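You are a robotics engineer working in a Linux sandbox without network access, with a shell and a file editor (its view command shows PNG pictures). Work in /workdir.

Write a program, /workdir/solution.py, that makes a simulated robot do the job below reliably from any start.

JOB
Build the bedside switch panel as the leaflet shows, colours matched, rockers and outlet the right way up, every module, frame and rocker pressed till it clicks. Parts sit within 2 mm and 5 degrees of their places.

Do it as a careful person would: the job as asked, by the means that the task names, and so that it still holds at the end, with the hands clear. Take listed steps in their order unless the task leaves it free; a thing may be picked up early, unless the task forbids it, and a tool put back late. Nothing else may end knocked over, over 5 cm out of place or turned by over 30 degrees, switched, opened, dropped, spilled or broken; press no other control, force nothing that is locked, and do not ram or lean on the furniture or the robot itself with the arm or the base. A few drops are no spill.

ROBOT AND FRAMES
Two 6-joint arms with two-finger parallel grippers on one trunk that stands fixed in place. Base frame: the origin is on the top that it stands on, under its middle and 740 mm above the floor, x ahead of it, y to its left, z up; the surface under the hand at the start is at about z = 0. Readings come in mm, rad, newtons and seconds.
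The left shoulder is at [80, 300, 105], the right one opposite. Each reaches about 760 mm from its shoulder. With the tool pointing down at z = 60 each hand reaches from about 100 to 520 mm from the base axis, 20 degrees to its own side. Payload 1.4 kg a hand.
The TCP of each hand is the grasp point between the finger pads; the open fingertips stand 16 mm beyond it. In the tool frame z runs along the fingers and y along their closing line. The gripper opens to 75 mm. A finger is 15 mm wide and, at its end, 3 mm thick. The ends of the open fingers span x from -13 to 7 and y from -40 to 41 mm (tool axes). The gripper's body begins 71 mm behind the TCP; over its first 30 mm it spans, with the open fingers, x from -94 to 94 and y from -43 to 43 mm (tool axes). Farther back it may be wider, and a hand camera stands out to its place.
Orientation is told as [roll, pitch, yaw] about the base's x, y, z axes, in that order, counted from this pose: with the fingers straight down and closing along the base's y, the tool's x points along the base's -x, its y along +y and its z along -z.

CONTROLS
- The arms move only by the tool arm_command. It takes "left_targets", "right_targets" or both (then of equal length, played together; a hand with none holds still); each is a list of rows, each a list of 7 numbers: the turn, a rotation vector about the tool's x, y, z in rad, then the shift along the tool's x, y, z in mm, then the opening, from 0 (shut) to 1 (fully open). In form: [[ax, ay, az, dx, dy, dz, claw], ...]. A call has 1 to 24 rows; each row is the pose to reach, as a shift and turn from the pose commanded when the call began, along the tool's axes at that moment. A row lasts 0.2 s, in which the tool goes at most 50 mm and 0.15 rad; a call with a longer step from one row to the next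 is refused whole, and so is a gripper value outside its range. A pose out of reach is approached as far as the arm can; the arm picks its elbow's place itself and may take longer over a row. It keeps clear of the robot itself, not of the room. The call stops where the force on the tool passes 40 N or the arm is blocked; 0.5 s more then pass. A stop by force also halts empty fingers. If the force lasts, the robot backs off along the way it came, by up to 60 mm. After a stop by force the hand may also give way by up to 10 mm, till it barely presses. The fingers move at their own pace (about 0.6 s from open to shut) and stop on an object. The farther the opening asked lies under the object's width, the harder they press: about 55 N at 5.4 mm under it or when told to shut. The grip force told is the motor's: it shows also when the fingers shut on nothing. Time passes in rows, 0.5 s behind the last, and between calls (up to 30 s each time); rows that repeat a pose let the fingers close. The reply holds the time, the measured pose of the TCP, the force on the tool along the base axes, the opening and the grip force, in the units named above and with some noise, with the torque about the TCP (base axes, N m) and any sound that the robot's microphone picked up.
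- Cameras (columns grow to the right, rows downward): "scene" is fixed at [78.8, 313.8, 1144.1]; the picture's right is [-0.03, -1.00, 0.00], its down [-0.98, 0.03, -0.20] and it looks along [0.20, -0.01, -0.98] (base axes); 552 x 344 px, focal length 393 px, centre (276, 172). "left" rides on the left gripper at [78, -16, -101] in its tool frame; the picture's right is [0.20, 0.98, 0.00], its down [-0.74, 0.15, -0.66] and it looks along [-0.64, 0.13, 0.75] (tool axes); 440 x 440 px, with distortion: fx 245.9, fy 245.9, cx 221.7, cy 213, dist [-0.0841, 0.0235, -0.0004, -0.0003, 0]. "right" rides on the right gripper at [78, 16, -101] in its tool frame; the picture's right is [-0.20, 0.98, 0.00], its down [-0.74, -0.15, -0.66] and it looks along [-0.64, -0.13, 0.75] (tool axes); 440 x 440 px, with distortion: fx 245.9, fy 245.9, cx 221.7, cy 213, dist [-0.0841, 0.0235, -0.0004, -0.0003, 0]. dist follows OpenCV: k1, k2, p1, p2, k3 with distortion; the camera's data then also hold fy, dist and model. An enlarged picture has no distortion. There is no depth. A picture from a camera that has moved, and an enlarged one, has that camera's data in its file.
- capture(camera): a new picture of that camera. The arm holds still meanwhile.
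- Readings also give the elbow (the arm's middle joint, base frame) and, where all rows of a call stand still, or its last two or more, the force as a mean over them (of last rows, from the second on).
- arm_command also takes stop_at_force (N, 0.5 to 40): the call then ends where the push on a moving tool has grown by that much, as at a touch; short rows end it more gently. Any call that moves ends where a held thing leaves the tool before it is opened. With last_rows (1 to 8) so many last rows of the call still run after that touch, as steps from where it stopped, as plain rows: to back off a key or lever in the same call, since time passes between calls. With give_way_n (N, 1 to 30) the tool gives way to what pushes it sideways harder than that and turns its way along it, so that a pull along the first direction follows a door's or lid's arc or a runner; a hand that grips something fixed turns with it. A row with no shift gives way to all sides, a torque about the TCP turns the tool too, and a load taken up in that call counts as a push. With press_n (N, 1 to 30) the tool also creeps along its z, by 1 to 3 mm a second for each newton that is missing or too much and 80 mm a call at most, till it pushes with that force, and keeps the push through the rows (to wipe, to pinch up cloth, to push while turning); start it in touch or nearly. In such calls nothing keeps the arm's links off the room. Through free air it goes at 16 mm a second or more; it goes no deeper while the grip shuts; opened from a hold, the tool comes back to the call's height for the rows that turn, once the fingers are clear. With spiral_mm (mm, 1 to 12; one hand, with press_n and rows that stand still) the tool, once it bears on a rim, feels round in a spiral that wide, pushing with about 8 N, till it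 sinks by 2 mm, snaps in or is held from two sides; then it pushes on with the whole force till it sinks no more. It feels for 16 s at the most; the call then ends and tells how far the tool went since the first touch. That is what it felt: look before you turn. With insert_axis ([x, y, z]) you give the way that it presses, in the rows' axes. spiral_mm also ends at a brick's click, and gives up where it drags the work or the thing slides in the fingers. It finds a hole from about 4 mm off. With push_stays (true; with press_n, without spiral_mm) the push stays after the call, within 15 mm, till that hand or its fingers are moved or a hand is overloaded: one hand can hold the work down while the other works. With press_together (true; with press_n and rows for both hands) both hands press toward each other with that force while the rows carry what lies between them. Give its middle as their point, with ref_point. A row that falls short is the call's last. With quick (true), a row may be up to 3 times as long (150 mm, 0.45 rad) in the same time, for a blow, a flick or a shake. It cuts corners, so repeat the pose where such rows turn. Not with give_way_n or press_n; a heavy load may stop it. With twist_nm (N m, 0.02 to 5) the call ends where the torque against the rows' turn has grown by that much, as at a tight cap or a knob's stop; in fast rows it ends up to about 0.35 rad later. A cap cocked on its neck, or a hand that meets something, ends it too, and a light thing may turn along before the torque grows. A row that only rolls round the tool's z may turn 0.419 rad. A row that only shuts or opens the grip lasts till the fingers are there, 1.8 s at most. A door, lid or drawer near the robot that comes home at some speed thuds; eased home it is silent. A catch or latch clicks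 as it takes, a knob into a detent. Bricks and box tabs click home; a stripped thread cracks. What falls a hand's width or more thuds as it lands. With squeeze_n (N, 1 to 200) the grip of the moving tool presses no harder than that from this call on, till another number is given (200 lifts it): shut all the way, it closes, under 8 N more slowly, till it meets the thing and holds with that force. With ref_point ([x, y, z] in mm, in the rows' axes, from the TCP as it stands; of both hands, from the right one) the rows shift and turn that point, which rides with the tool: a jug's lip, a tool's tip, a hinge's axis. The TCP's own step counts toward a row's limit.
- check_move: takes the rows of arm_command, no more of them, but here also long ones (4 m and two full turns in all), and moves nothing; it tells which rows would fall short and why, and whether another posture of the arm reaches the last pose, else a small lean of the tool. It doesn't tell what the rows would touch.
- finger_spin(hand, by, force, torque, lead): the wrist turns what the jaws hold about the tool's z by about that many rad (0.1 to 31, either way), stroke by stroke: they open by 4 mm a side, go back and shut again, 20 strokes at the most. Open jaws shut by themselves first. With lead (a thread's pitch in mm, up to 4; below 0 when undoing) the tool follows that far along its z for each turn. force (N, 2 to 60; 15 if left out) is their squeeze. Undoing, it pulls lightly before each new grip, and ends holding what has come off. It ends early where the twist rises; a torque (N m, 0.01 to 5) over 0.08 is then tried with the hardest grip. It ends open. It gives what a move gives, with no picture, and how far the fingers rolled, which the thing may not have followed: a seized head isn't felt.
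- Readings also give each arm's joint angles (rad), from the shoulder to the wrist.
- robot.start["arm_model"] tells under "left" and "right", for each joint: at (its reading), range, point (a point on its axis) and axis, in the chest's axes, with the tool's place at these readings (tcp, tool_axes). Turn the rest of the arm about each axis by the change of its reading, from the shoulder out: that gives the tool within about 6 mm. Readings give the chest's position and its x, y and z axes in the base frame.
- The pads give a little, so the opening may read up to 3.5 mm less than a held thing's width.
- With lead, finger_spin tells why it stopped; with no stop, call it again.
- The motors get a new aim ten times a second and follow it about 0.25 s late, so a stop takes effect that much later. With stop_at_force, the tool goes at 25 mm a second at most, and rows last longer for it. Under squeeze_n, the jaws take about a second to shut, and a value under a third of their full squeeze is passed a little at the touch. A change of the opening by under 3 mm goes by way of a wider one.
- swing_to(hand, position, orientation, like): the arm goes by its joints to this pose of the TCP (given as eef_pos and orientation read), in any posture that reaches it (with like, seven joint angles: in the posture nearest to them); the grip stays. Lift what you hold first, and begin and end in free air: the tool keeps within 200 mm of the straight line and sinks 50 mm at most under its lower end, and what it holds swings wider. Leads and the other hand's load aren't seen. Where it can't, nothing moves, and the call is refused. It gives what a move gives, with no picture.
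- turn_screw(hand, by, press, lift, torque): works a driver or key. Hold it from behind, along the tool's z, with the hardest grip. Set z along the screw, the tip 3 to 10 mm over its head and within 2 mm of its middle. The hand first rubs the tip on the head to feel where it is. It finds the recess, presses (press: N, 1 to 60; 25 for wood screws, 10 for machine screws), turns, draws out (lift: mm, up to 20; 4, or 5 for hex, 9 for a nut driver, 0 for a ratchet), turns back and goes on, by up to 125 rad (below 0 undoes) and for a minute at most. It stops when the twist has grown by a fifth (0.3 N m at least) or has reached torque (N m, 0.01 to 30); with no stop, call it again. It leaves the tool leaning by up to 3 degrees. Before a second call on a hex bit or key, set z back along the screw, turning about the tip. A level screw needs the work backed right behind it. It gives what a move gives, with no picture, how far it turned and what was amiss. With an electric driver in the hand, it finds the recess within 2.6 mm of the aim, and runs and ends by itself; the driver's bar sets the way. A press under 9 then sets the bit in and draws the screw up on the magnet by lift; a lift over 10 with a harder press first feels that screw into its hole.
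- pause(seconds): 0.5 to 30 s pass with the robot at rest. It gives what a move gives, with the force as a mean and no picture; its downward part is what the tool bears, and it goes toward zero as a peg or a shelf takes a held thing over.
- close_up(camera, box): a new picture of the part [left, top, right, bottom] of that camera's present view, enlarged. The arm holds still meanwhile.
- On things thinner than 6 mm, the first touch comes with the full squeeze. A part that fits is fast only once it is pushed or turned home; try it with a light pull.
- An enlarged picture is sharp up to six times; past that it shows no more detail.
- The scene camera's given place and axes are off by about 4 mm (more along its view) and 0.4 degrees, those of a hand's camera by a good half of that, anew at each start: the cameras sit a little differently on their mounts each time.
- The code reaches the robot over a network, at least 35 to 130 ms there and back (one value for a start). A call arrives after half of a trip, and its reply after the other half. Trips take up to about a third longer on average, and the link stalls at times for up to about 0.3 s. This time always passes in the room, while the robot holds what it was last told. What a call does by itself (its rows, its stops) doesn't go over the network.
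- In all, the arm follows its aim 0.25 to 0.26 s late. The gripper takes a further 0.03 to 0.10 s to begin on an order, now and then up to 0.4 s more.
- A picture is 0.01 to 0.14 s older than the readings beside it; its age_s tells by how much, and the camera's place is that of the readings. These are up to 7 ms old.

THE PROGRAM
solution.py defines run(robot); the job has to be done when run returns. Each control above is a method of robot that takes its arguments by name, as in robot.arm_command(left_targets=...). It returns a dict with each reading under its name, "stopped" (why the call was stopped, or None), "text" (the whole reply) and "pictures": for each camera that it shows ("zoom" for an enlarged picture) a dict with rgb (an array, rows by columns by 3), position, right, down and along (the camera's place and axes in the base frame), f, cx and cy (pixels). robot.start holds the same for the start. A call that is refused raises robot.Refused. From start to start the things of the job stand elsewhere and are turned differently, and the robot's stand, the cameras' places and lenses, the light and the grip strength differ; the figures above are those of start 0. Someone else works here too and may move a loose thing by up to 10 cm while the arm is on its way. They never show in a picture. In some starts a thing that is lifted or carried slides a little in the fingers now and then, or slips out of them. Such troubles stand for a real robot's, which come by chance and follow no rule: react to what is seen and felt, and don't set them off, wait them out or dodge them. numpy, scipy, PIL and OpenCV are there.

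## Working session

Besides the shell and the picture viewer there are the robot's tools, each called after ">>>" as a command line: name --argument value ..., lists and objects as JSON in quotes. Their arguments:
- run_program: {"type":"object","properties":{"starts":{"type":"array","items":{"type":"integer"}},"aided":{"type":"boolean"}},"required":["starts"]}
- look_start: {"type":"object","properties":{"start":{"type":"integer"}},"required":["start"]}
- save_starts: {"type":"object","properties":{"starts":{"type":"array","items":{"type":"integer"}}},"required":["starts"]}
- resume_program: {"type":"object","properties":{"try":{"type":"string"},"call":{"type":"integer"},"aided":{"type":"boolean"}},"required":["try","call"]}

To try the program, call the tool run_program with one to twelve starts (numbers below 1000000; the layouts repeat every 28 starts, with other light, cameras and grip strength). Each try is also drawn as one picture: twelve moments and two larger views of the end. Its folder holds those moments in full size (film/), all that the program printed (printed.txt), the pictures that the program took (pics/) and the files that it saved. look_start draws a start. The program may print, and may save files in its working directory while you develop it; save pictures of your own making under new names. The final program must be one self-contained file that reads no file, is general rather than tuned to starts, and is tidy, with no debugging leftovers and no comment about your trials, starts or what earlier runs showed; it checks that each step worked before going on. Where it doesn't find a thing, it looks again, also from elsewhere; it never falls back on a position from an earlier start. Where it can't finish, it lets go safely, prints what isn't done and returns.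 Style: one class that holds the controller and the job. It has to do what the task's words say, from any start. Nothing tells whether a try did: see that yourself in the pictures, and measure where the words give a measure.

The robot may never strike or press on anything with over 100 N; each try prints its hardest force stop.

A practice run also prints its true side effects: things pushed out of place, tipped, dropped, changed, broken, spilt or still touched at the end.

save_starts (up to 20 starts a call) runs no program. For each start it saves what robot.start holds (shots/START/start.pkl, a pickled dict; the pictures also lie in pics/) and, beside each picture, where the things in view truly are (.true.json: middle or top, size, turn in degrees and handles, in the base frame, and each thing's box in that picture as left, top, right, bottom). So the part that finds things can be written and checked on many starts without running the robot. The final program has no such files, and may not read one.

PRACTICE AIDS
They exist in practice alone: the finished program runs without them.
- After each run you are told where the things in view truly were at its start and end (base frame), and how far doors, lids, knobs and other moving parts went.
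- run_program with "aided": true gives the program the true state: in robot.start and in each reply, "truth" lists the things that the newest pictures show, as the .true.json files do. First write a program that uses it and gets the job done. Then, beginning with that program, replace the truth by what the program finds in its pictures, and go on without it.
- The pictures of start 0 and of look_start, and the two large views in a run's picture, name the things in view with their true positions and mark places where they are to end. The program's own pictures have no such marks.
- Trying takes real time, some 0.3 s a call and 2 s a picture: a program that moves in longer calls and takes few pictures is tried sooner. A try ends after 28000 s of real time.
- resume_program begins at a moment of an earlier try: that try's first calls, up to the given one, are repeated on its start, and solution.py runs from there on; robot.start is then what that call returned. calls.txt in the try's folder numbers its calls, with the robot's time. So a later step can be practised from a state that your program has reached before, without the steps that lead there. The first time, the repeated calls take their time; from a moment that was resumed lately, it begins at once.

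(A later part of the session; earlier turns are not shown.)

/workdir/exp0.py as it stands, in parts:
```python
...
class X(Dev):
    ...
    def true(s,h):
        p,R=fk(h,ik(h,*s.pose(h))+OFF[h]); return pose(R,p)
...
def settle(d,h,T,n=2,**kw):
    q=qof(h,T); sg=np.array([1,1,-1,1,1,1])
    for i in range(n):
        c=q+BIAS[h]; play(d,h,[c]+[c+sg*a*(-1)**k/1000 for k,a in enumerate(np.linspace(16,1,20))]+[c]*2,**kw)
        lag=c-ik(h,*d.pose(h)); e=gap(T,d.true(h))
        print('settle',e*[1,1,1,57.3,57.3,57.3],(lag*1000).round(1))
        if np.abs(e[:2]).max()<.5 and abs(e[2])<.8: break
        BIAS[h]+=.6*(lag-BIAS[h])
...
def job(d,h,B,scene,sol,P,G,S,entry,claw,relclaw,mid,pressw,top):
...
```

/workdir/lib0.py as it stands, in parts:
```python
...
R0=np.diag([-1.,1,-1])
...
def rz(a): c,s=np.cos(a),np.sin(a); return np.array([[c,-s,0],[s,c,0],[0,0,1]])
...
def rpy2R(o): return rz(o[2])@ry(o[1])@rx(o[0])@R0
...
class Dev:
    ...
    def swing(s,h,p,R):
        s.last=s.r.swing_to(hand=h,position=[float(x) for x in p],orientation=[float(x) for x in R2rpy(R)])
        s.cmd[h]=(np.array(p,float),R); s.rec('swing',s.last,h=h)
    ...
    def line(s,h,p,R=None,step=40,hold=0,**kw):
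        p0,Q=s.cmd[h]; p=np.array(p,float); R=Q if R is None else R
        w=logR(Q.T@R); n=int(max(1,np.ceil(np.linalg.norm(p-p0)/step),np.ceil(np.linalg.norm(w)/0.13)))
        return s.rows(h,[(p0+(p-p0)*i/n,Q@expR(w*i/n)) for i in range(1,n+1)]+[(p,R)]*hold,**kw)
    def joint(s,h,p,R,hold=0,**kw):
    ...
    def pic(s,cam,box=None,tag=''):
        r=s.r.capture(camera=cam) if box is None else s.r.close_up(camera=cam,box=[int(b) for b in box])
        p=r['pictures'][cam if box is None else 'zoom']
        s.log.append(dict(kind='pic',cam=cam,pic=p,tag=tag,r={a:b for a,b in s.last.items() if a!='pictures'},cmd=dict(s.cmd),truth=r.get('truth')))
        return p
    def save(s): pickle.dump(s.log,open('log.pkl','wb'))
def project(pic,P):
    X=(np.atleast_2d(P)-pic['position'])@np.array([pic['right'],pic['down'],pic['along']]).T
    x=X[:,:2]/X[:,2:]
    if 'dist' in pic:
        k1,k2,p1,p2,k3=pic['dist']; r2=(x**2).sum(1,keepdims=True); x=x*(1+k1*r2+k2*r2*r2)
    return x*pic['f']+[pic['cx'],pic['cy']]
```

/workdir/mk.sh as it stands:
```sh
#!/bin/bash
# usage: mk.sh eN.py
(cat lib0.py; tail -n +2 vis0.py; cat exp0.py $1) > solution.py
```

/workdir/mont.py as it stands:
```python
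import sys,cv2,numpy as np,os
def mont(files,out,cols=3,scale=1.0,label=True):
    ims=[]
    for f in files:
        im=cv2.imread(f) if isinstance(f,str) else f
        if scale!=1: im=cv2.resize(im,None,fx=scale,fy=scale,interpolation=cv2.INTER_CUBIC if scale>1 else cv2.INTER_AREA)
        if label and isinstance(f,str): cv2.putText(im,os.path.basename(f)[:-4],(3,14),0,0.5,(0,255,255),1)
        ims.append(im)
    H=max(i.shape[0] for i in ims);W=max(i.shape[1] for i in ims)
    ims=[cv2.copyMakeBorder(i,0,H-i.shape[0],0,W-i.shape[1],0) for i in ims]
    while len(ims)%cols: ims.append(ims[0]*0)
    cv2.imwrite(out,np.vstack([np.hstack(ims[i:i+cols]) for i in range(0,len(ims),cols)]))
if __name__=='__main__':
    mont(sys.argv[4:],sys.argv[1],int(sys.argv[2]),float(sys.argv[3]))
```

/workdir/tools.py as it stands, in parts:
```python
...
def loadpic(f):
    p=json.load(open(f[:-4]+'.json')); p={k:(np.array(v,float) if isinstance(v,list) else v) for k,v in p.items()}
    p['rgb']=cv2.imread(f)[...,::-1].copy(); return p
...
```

View /workdir/v/a.png

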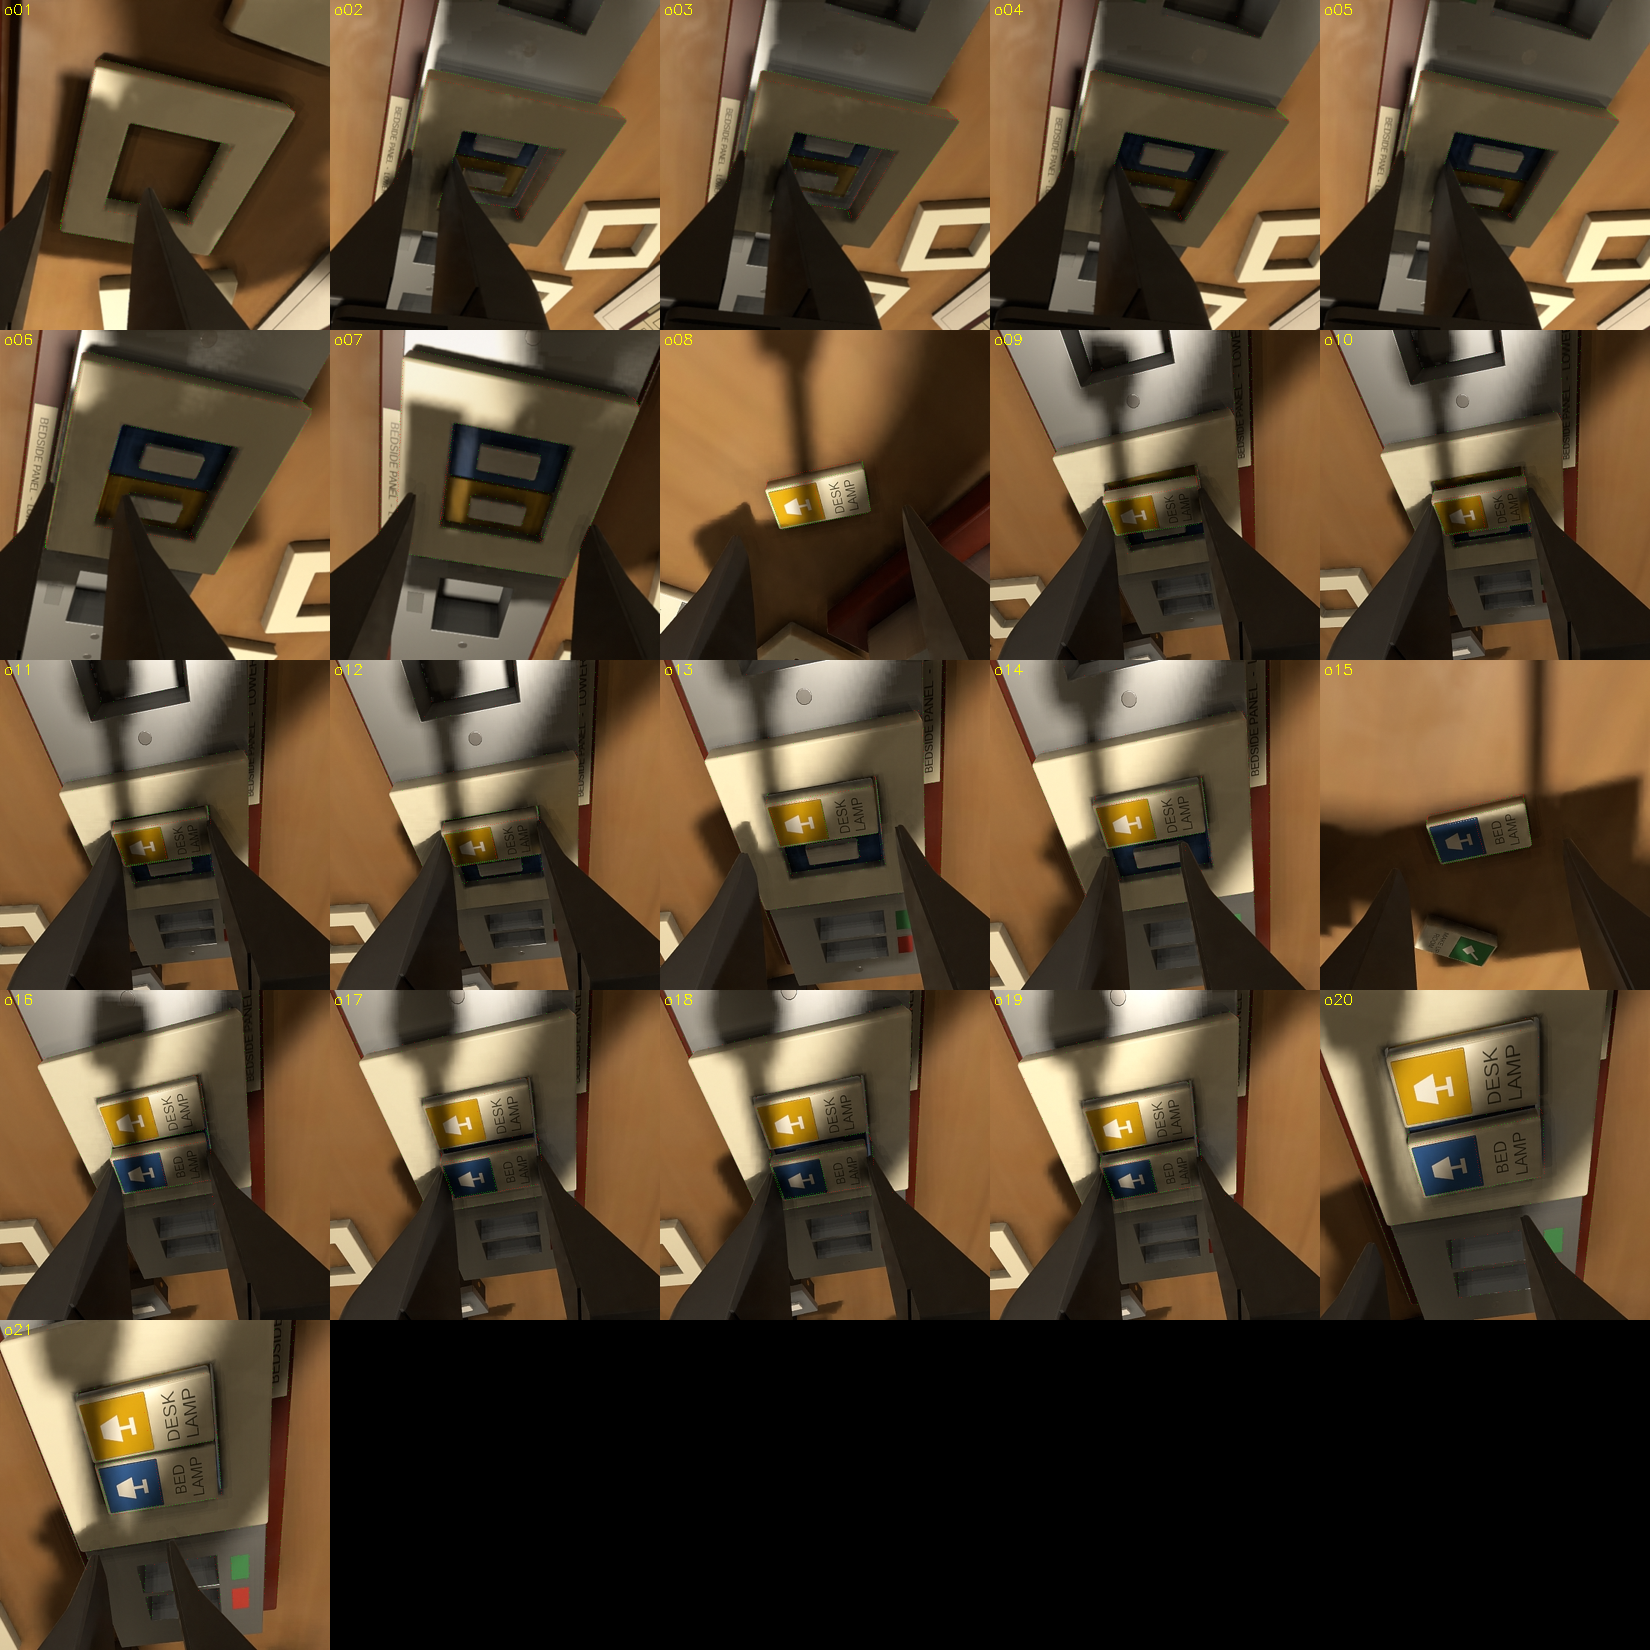

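```bash
cd /workdir
python3 - <<'E'
import pickle,cv2,numpy as np
from mont import mont
L=[l for l in pickle.load(open('runs/013_start27/log.pkl','rb')) if l['kind']=='pic']
c=lambda i,x,y,w:cv2.resize(L[i]['pic']['rgb'][y:y+w,x:x+w,::-1],(620,620),interpolation=cv2.INTER_CUBIC)
L7=[l for l in pickle.load(open('runs/007_start27/log.pkl','rb')) if l['kind']=='pic']
out=[c(7,120,140,180),c(19,50,20,280),c(20,70,40,260)]+[cv2.resize(L7[i]['pic']['rgb'][60:380,60:380,::-1],(620,620),interpolation=cv2.INTER_CUBIC) for i in (0,1,3)]
mont(out,'v/a.png',3,0.85)
E
```

```text
(no output)
```

View /workdir/v/a.png

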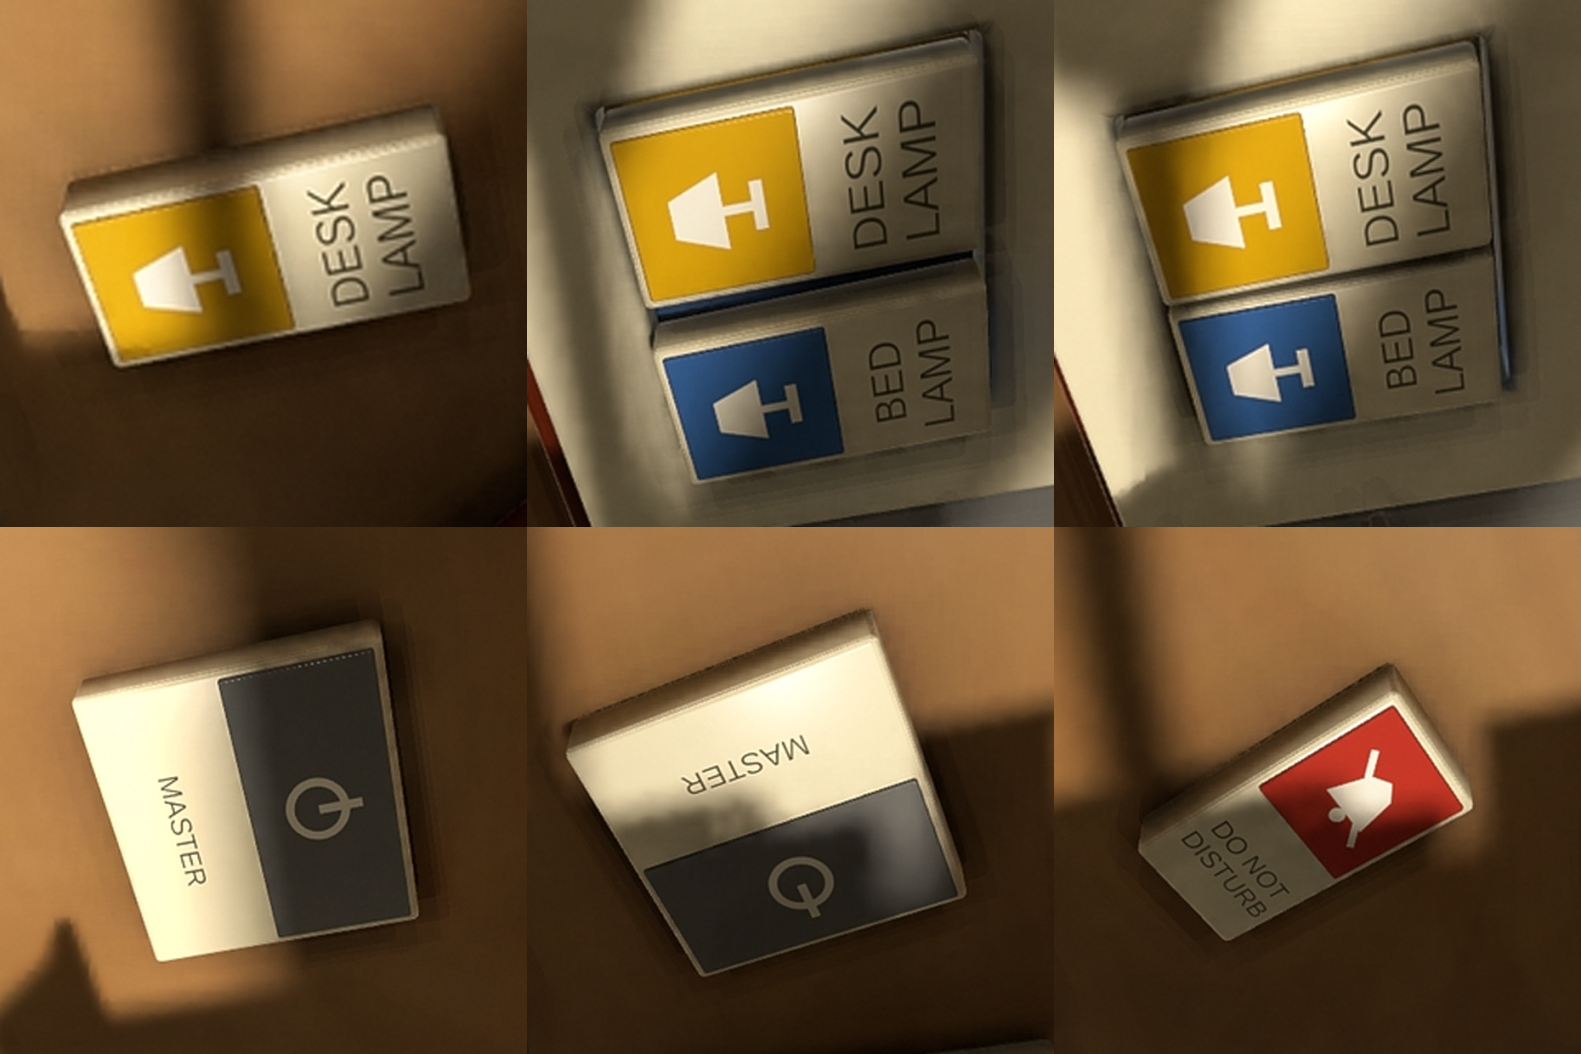

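```bash
cd /workdir && cat tools.py; python3 mont.py v/a.png 3 1.0 shots/{22,19,8,1,3,13,14,4,15}/pics/000_scene.png; python3 - <<'E'
import json
for s in range(28):
    d=json.load(open(f'/workdir/shots/{s}/pics/000_scene.json')); print(s,[round(x) for x in d['position']],[round(x,2) for x in d['along']],round(d['f']),end=' | ')
E
```

```text
from lib0 import *
import json
def loadpic(f):
    p=json.load(open(f[:-4]+'.json')); p={k:(np.array(v,float) if isinstance(v,list) else v) for k,v in p.items()}
    p['rgb']=cv2.imread(f)[...,::-1].copy(); return p
def ortho(pic,c,yaw,xr,yr,s,grid=10):
    X,Y=np.meshgrid(np.arange(xr[0],xr[1],1/s),np.arange(yr[1],yr[0],-1/s))
    P=np.stack([X.ravel(),Y.ravel(),0*X.ravel()],1)@rz(yaw).T+c
    u=project(pic,P).astype(np.float32)
    im=cv2.remap(pic['rgb'],u[:,0].reshape(X.shape)-.5,u[:,1].reshape(X.shape)-.5,cv2.INTER_CUBIC)[...,::-1].copy()
    if grid:
        for x in range(int(np.ceil(xr[0]/grid))*grid,xr[1],grid):
            k=int((x-xr[0])*s); cv2.line(im,(k,0),(k,8),(0,255,0)); cv2.putText(im,str(x),(k-8,20),0,0.3,(0,255,255))
        for y in range(int(np.ceil(yr[0]/grid))*grid,yr[1],grid):
            k=int((yr[1]-y)*s); cv2.line(im,(0,k),(8,k),(0,255,0)); cv2.putText(im,str(y),(10,k+3),0,0.3,(0,255,255))
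    return im
0 [79, 314, 1144] [0.2, -0.01, -0.98] 393 | 1 [-103, 393, 1482] [0.29, -0.07, -0.96] 473 | 2 [-95, 44, 641] [0.54, 0.37, -0.76] 273 | 3 [-393, -460, 529] [0.7, 0.59, -0.41] 464 | 4 [-287, -562, 345] [0.66, 0.71, -0.25] 470 | 5 [-177, 325, 1423] [0.35, -0.06, -0.94] 473 | 6 [29, -114, 1012] [0.27, 0.22, -0.94] 392 | 7 [38, 316, 1158] [0.25, -0.01, -0.97] 405 | 8 [50, -116, 1048] [0.25, 0.18, -0.95] 462 | 9 [-144, 202, 1448] [0.32, 0.02, -0.95] 473 | 10 [104, 193, 1044] [0.21, -0.01, -0.98] 404 | 11 [81, 208, 1149] [0.15, -0.01, -0.99] 402 | 12 [-36, -367, 912] [0.34, 0.51, -0.79] 393 | 13 [-498, -1526, 1434] [0.35, 0.73, -0.59] 473 | 14 [-279, -1076, 1231] [0.35, 0.65, -0.67] 473 | 15 [-689, -1172, 591] [0.58, 0.78, -0.25] 473 | 16 [-102, 39, 630] [0.44, 0.3, -0.85] 208 | 17 [24, -62, 1028] [0.27, 0.11, -0.96] 432 | 18 [-101, 425, 1436] [0.26, -0.08, -0.96] 473 | 19 [-261, -1002, 663] [0.46, 0.78, -0.43] 473 | 20 [-45, -339, 888] [0.29, 0.46, -0.84] 369 | 21 [-49, 591, 1426] [0.27, -0.2, -0.94] 473 | 22 [23, -91, 1012] [0.37, 0.12, -0.92] 395 | 23 [-132, 471, 1404] [0.3, -0.12, -0.95] 473 | 24 [100, 498, 1101] [0.29, -0.13, -0.95] 314 | 25 [-130, 512, 1449] [0.31, -0.13, -0.94] 473 | 26 [46, 343, 997] [0.26, -0.18, -0.95] 345 | 27 [97, 34, 1044] [0.23, -0.02, -0.97] 473 | 
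```

View /workdir/v/a.png

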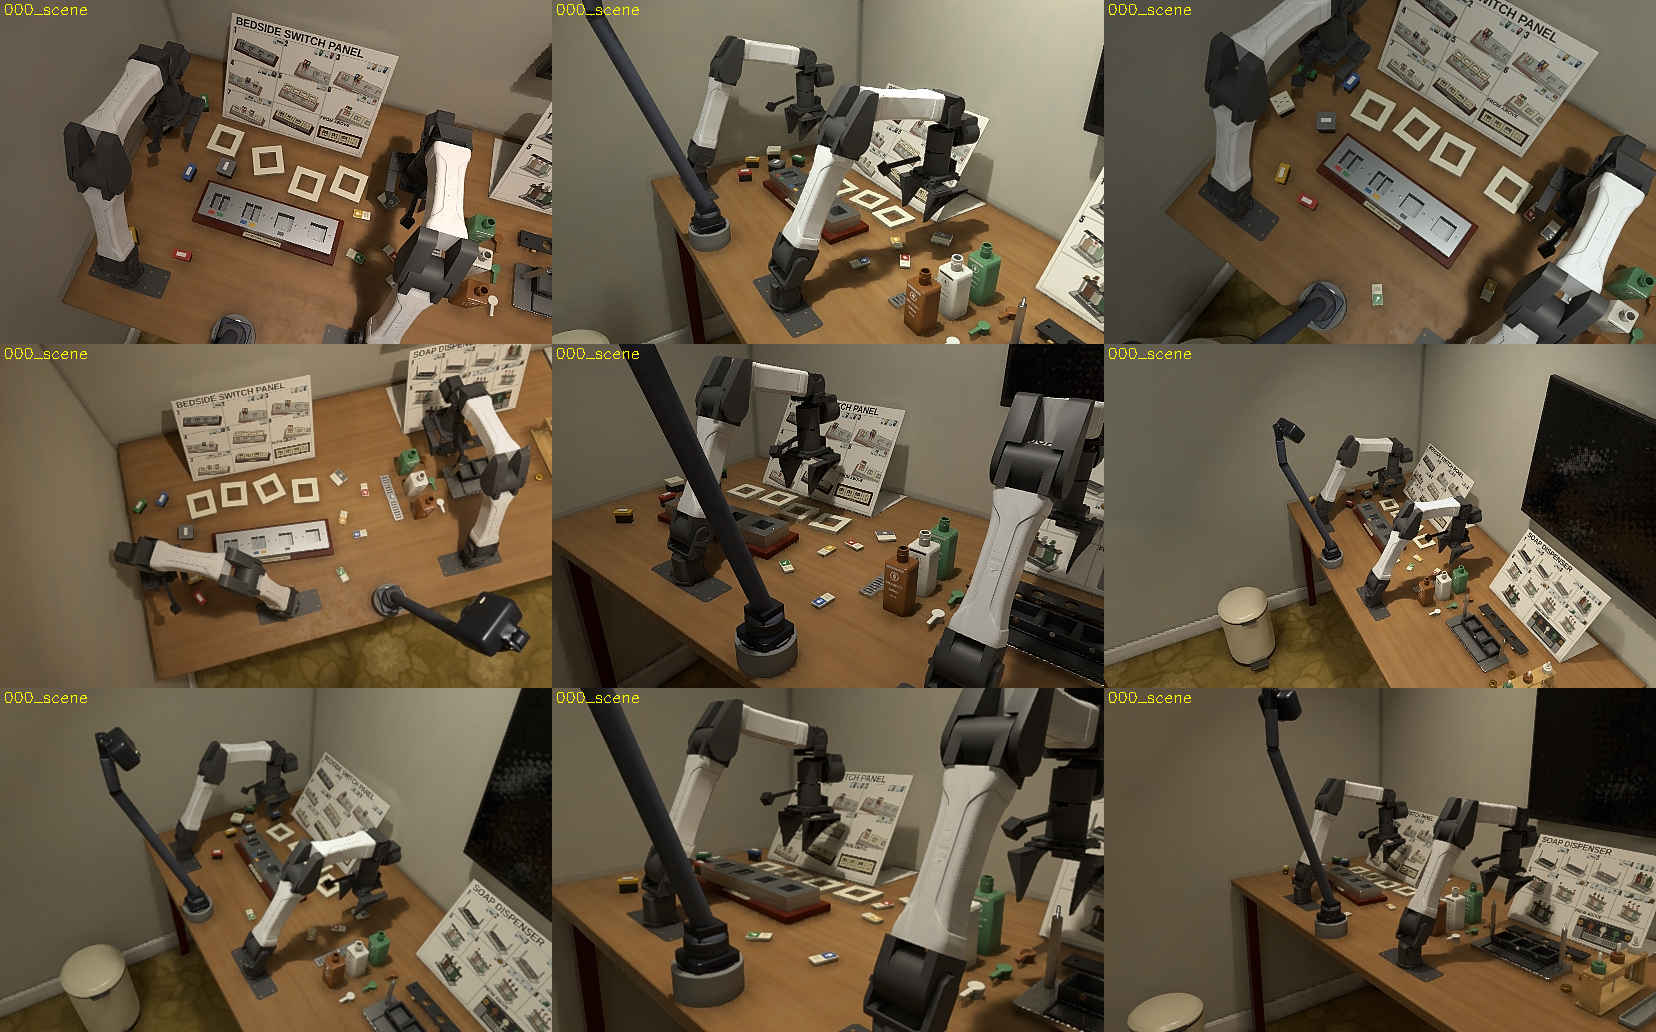

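```bash
cd /workdir && cat > e9.py <<'E'
def run(robot):
  d=X(robot); h='left'; sc=robot.start['pictures']['scene']
  try:
    for i,yaw in enumerate((0.80,-0.77,0.0)):
        d.swing(h,[300,250,150],rz(yaw)@R0)
        for claw in ((1,.4) if i==0 else (1,)):
            d.line(h,d.cmd[h][0],hold=5,claw=claw)
            u=project(sc,np.array([300,250,240.]))[0]; d.pic('scene',[u[0]-130,u[1]-85,u[0]+130,u[1]+77])
  finally: d.save()
E
./mk.sh e9.py
```

```text
(no output)
```

>>> run_program --starts '[4]' --aided true

```text
start 4: the program ran to its end; ended at 12 s after 11 calls; force stops 0; side effects: none; picture: runs/014_start4/film.png
truly, at the start (base frame, mm): switch box middle [287.0, 304.0, 26.0], turned -90.0 degrees; red switch module middle [288.0, 566.0, 18.0], turned -1.0 degrees; do-not-disturb rocker middle [446.0, 58.0, 5.0], turned -109.0 degrees; green switch module middle [349.0, 661.0, 18.0], turned 51.0 degrees; make-up-room rocker middle [155.0, 99.0, 5.0], turned 40.0 degrees; blue switch module middle [481.0, 594.0, 18.0], turned -172.0 degrees; bed lamp rocker middle [180.0, -46.0, 5.0], turned -104.0 degrees; yellow switch module middle [87.0, 539.0, 18.0], turned 61.0 degrees; desk lamp rocker middle [374.0, 22.0, 5.0], turned 171.0 degrees; grey switch module middle [347.0, 582.0, 18.0], turned -95.0 degrees; master rocker middle [515.0, 31.0, 5.0], turned -110.0 degrees; cover frame middle [437.0, 482.0, 6.0], turned -90.0 degrees; cover frame middle [440.0, 365.0, 6.0], turned -98.0 degrees; cover frame middle [445.0, 254.0, 6.0], turned -94.0 degrees; cover frame middle [457.0, 142.0, 6.0], turned -86.0 degrees; brown pump head middle [411.0, -270.0, 9.0], turned -90.0 degrees
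truly, at the end (base frame, mm): switch box middle [287.0, 304.0, 26.0], turned -90.0 degrees; red switch module middle [288.0, 566.0, 18.0], turned -1.0 degrees; do-not-disturb rocker middle [446.0, 58.0, 5.0], turned -109.0 degrees; green switch module middle [349.0, 661.0, 18.0], turned 51.0 degrees; make-up-room rocker middle [155.0, 99.0, 5.0], turned 40.0 degrees; blue switch module middle [481.0, 594.0, 18.0], turned -172.0 degrees; bed lamp rocker middle [180.0, -46.0, 5.0], turned -104.0 degrees; yellow switch module middle [87.0, 539.0, 18.0], turned 61.0 degrees; desk lamp rocker middle [374.0, 22.0, 5.0], turned 171.0 degrees; grey switch module middle [347.0, 582.0, 18.0], turned -95.0 degrees; master rocker middle [515.0, 31.0, 5.0], turned -110.0 degrees; cover frame middle [437.0, 482.0, 6.0], turned -90.0 degrees; cover frame middle [440.0, 365.0, 6.0], turned -98.0 degrees; cover frame middle [445.0, 254.0, 6.0], turned -94.0 degrees; cover frame middle [457.0, 142.0, 6.0], turned -86.0 degrees; brown pump head middle [411.0, -270.0, 9.0], turned -90.0 degrees
```

```bash
cd /workdir && cat > b4.py <<'E'
from tools import *
from mont import mont
import glob
out=[]
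for l in pickle.load(open(sorted(glob.glob('runs/*'))[-1]+'/log.pkl','rb')):
    if l['kind']!='pic': continue
    p=np.array(l['r']['left_eef_pos']); R=rpy2R(l['r']['left_orientation']); pic=l['pic']
    ax=0 if abs(R[:,0]@pic['along'])<abs(R[:,1]@pic['along']) else 1
    A,Z=np.meshgrid(np.arange(-140,140,.4),np.arange(-300,30,.4)); P=np.zeros((A.size,3)); P[:,ax]=A.ravel(); P[:,2]=Z.ravel()
    if ax==1: P[:,0]=-44
    u=project(pic,P@R.T+p).astype(np.float32); im=cv2.remap(pic['rgb'],u[:,0].reshape(A.shape),u[:,1].reshape(A.shape),cv2.INTER_CUBIC)[...,::-1]
    im=((im/255.)**.55*255).astype(np.uint8).copy()
    for a in range(-120,140,20): k=int((a+140)/.4); cv2.line(im,(k,0),(k,825),(0,200,0) if a==0 else (120,120,0)); cv2.putText(im,str(a),(k,820),0,.4,(0,255,255))
    for z in range(-280,30,20): k=int((z+300)/.4); cv2.line(im,(0,k),(700,k),(120,120,0)); cv2.putText(im,str(z),(0,k),0,.4,(0,255,255))
    out.append(im)
mont(out[:3],'v/a.png',3,.8)
E
python3 b4.py
```

```text
(no output)
```

View /workdir/v/a.png

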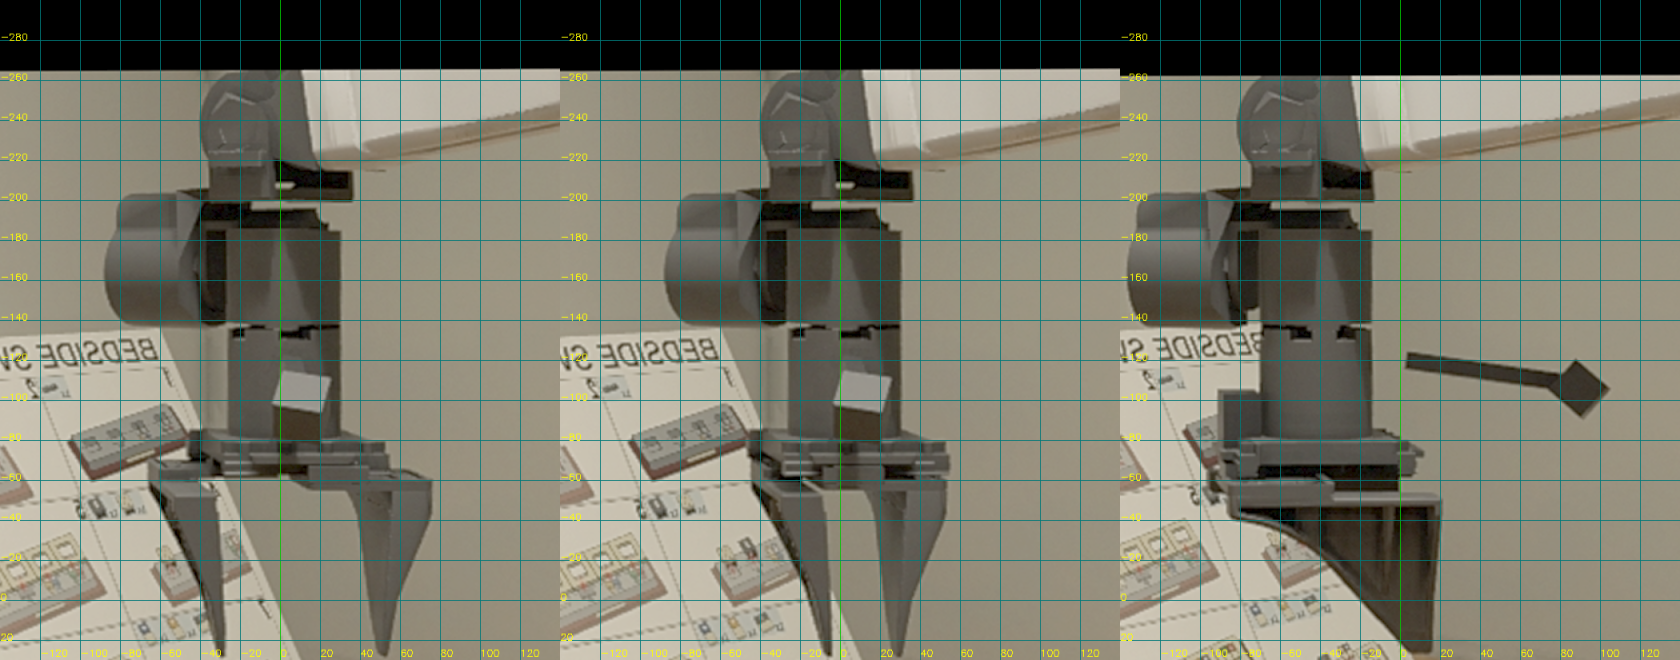

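```bash
cd /workdir && cat > b5.py <<'E'
from tools import *
def ray(s,u,v):
    p=loadpic(f'shots/{s}/pics/000_scene.png'); d=p['right']*(u-p['cx'])/p['f']+p['down']*(v-p['cy'])/p['f']+p['along']; return p['position']-[0,Y0[s],0],d/np.linalg.norm(d)
Y0={22:0,19:0,8:0,1:300,3:400,13:100,14:50,4:300,15:300,0:300}
def tri(obs,dim=3):
    A=0;b=0
    for o in obs:
        c,d=ray(*o); c=c[:dim]; d=d[:dim]/np.linalg.norm(d[:dim]); M=np.eye(dim)-np.outer(d,d); A=A+M; b=b+M@c
    return np.linalg.solve(A,b)
print('corner',tri([(15,235,100),(13,319,60),(14,310,70),(19,308,30),(1,60,50),(3,232,30)],2))
for o in [(1,118,103),(1,158,335),(19,100,178),(22,62,302),(13,183,160),(15,128,190),(0,128,302),(0,137,42)]:
    c,d=ray(*o); print(o,c-d*c[2]/d[2])
print('leaf TL',tri([(22,232,13),(1,171,55),(13,326,100),(14,327,66)]))
print('leaf TR',tri([(22,399,54),(1,311,32),(3,354,65),(4,361,87),(14,391,113),(19,437,115)]))
for o in [(22,222,121),(22,370,158),(1,192,138),(1,316,118)]:
    c,d=ray(*o); print('foot',o,c-d*c[2]/d[2])
E
python3 b5.py
```

```text
corner [681.151 407.43 ]
(1, 118, 103) [717.984 442.254   0.   ]
(1, 158, 335) [-60.713 443.285   0.   ]
(19, 100, 178) [-50.974 443.98    0.   ]
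(22, 62, 302) [-57.389 432.449   0.   ]
(13, 183, 160) [-50.787 444.171   0.   ]
(15, 128, 190) [-36.483 470.661   0.   ]
(0, 128, 302) [-39.764 429.782   0.   ]
(0, 137, 42) [753.343 433.977   0.   ]
leaf TL [663.056 209.603 305.824]
leaf TR [ 670.954 -190.183  283.585]
foot (22, 222, 121) [536.512 239.828   0.   ]
foot (22, 370, 158) [ 551.064 -200.787    0.   ]
foot (1, 192, 138) [528.064 221.488   0.   ]
foot (1, 316, 118) [ 494.319 -201.556    0.   ]
```

```bash
cd /workdir && cat > e10.py <<'E'
def run(robot):
  d=X(robot); h='left'
  try:
    d.swing(h,[330,300,130],R0); d.line(h,[330,350,130])
    for i in range(14):
        d.line(h,d.cmd[h][0]+[0,6,0],hold=1); print(d.cmd[h][0][1],d.true(h)[:3,3],d.last[h+'_contact_force'])
        if d.last[h+'_contact_force'][1]<-4: break
    d.line(h,[330,300,130]); d.swing('right',[250,-420,150],rz(-.5)@R0)
    d.joint(h,[215,120,130],rz(-1.2)@R0,claw=0); d.line(h,[215,120,50],hold=2)
    for i in range(9):
        d.line(h,d.cmd[h][0]+[12,0,0],hold=2); print(d.true(h)[:3,3],d.last[h+'_contact_force'])
    d.line(h,[215,120,50]); d.line(h,[215,120,130]); d.pic(h)
  finally: d.save()
E
./mk.sh e10.py
```

```text
(no output)
```

>>> run_program --starts '[27]' --aided true

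```text
start 27: the program ran to its end; ended at 29 s after 26 calls; force stops 0; side effects: none; picture: runs/015_start27/film.png
truly, at the start (base frame, mm): switch box middle [306.0, -7.0, 26.0], turned -88.0 degrees; red switch module middle [222.0, 266.0, 18.0], turned -107.0 degrees; do-not-disturb rocker middle [341.0, -352.0, 5.0], turned 96.0 degrees; green switch module middle [518.0, 337.0, 18.0], turned -68.0 degrees; make-up-room rocker middle [182.0, -310.0, 5.0], turned -98.0 degrees; blue switch module middle [446.0, 266.0, 18.0], turned 137.0 degrees; bed lamp rocker middle [174.0, -236.0, 5.0], turned 120.0 degrees; yellow switch module middle [220.0, 335.0, 18.0], turned -145.0 degrees; desk lamp rocker middle [312.0, -250.0, 5.0], turned -127.0 degrees; grey switch module middle [365.0, 244.0, 18.0], turned 101.0 degrees; master rocker middle [434.0, -263.0, 5.0], turned 11.0 degrees; outlet module middle [400.0, 344.0, 18.0], turned 169.0 degrees; cover frame middle [483.0, 170.0, 6.0], turned 176.0 degrees; cover frame middle [437.0, 68.0, 6.0], turned -90.0 degrees; cover frame middle [479.0, -44.0, 6.0], turned -162.0 degrees; cover frame middle [437.0, -162.0, 6.0], turned -90.0 degrees
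truly, at the end (base frame, mm): switch box middle [314.0, -5.0, 26.0], turned -90.0 degrees; red switch module middle [222.0, 266.0, 18.0], turned -107.0 degrees; do-not-disturb rocker middle [341.0, -352.0, 5.0], turned 96.0 degrees; green switch module middle [518.0, 337.0, 18.0], turned -68.0 degrees; make-up-room rocker middle [182.0, -310.0, 5.0], turned -98.0 degrees; blue switch module middle [446.0, 266.0, 18.0], turned 137.0 degrees; bed lamp rocker middle [174.0, -236.0, 5.0], turned 120.0 degrees; yellow switch module middle [220.0, 335.0, 18.0], turned -145.0 degrees; desk lamp rocker middle [312.0, -250.0, 5.0], turned -127.0 degrees; grey switch module middle [365.0, 244.0, 18.0], turned 101.0 degrees; master rocker middle [434.0, -263.0, 5.0], turned 11.0 degrees; outlet module middle [400.0, 344.0, 18.0], turned 169.0 degrees; cover frame middle [483.0, 170.0, 6.0], turned 176.0 degrees; cover frame middle [437.0, 68.0, 6.0], turned -90.0 degrees; cover frame middle [479.0, -44.0, 6.0], turned -162.0 degrees; cover frame middle [437.0, -162.0, 6.0], turned -90.0 degrees
356.0 [331.703 360.634 129.866] [-1.4, 0.5, -0.4]
362.0 [331.577 366.745 129.196] [-0.3, -0.1, -0.8]
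368.0 [331.36  372.956 129.547] [-1.7, 0.0, -0.7]
374.0 [331.64  379.054 129.872] [-1.7, -0.2, 0.2]
380.0 [331.21  385.463 128.801] [-0.4, -0.3, -1.0]
386.0 [331.802 391.147 129.139] [1.5, 0.1, 0.9]
392.0 [331.165 393.267 129.469] [-0.9, -1.1, -0.2]
398.0 [331.389 392.578 130.952] [-1.1, -6.3, 0.5]
[231.843 121.788  48.977] [0.2, 0.3, -0.2]
[244.502 121.14   49.893] [-0.9, 0.5, 0.5]
[248.948 121.587  50.192] [-3.8, 0.1, 0.7]
[249.483 121.423  50.388] [-5.2, -1.3, 0.6]
[249.905 121.766  50.406] [-8.5, -1.2, 0.6]
[252.813 122.573  51.907] [-8.8, -1.8, 1.5]
[257.84  124.634  54.138] [-9.7, -0.9, 2.3]
[263.06  126.279  55.985] [-10.1, -1.2, 3.6]
[268.683 127.594  57.857] [-12.1, -0.7, 4.1]
```

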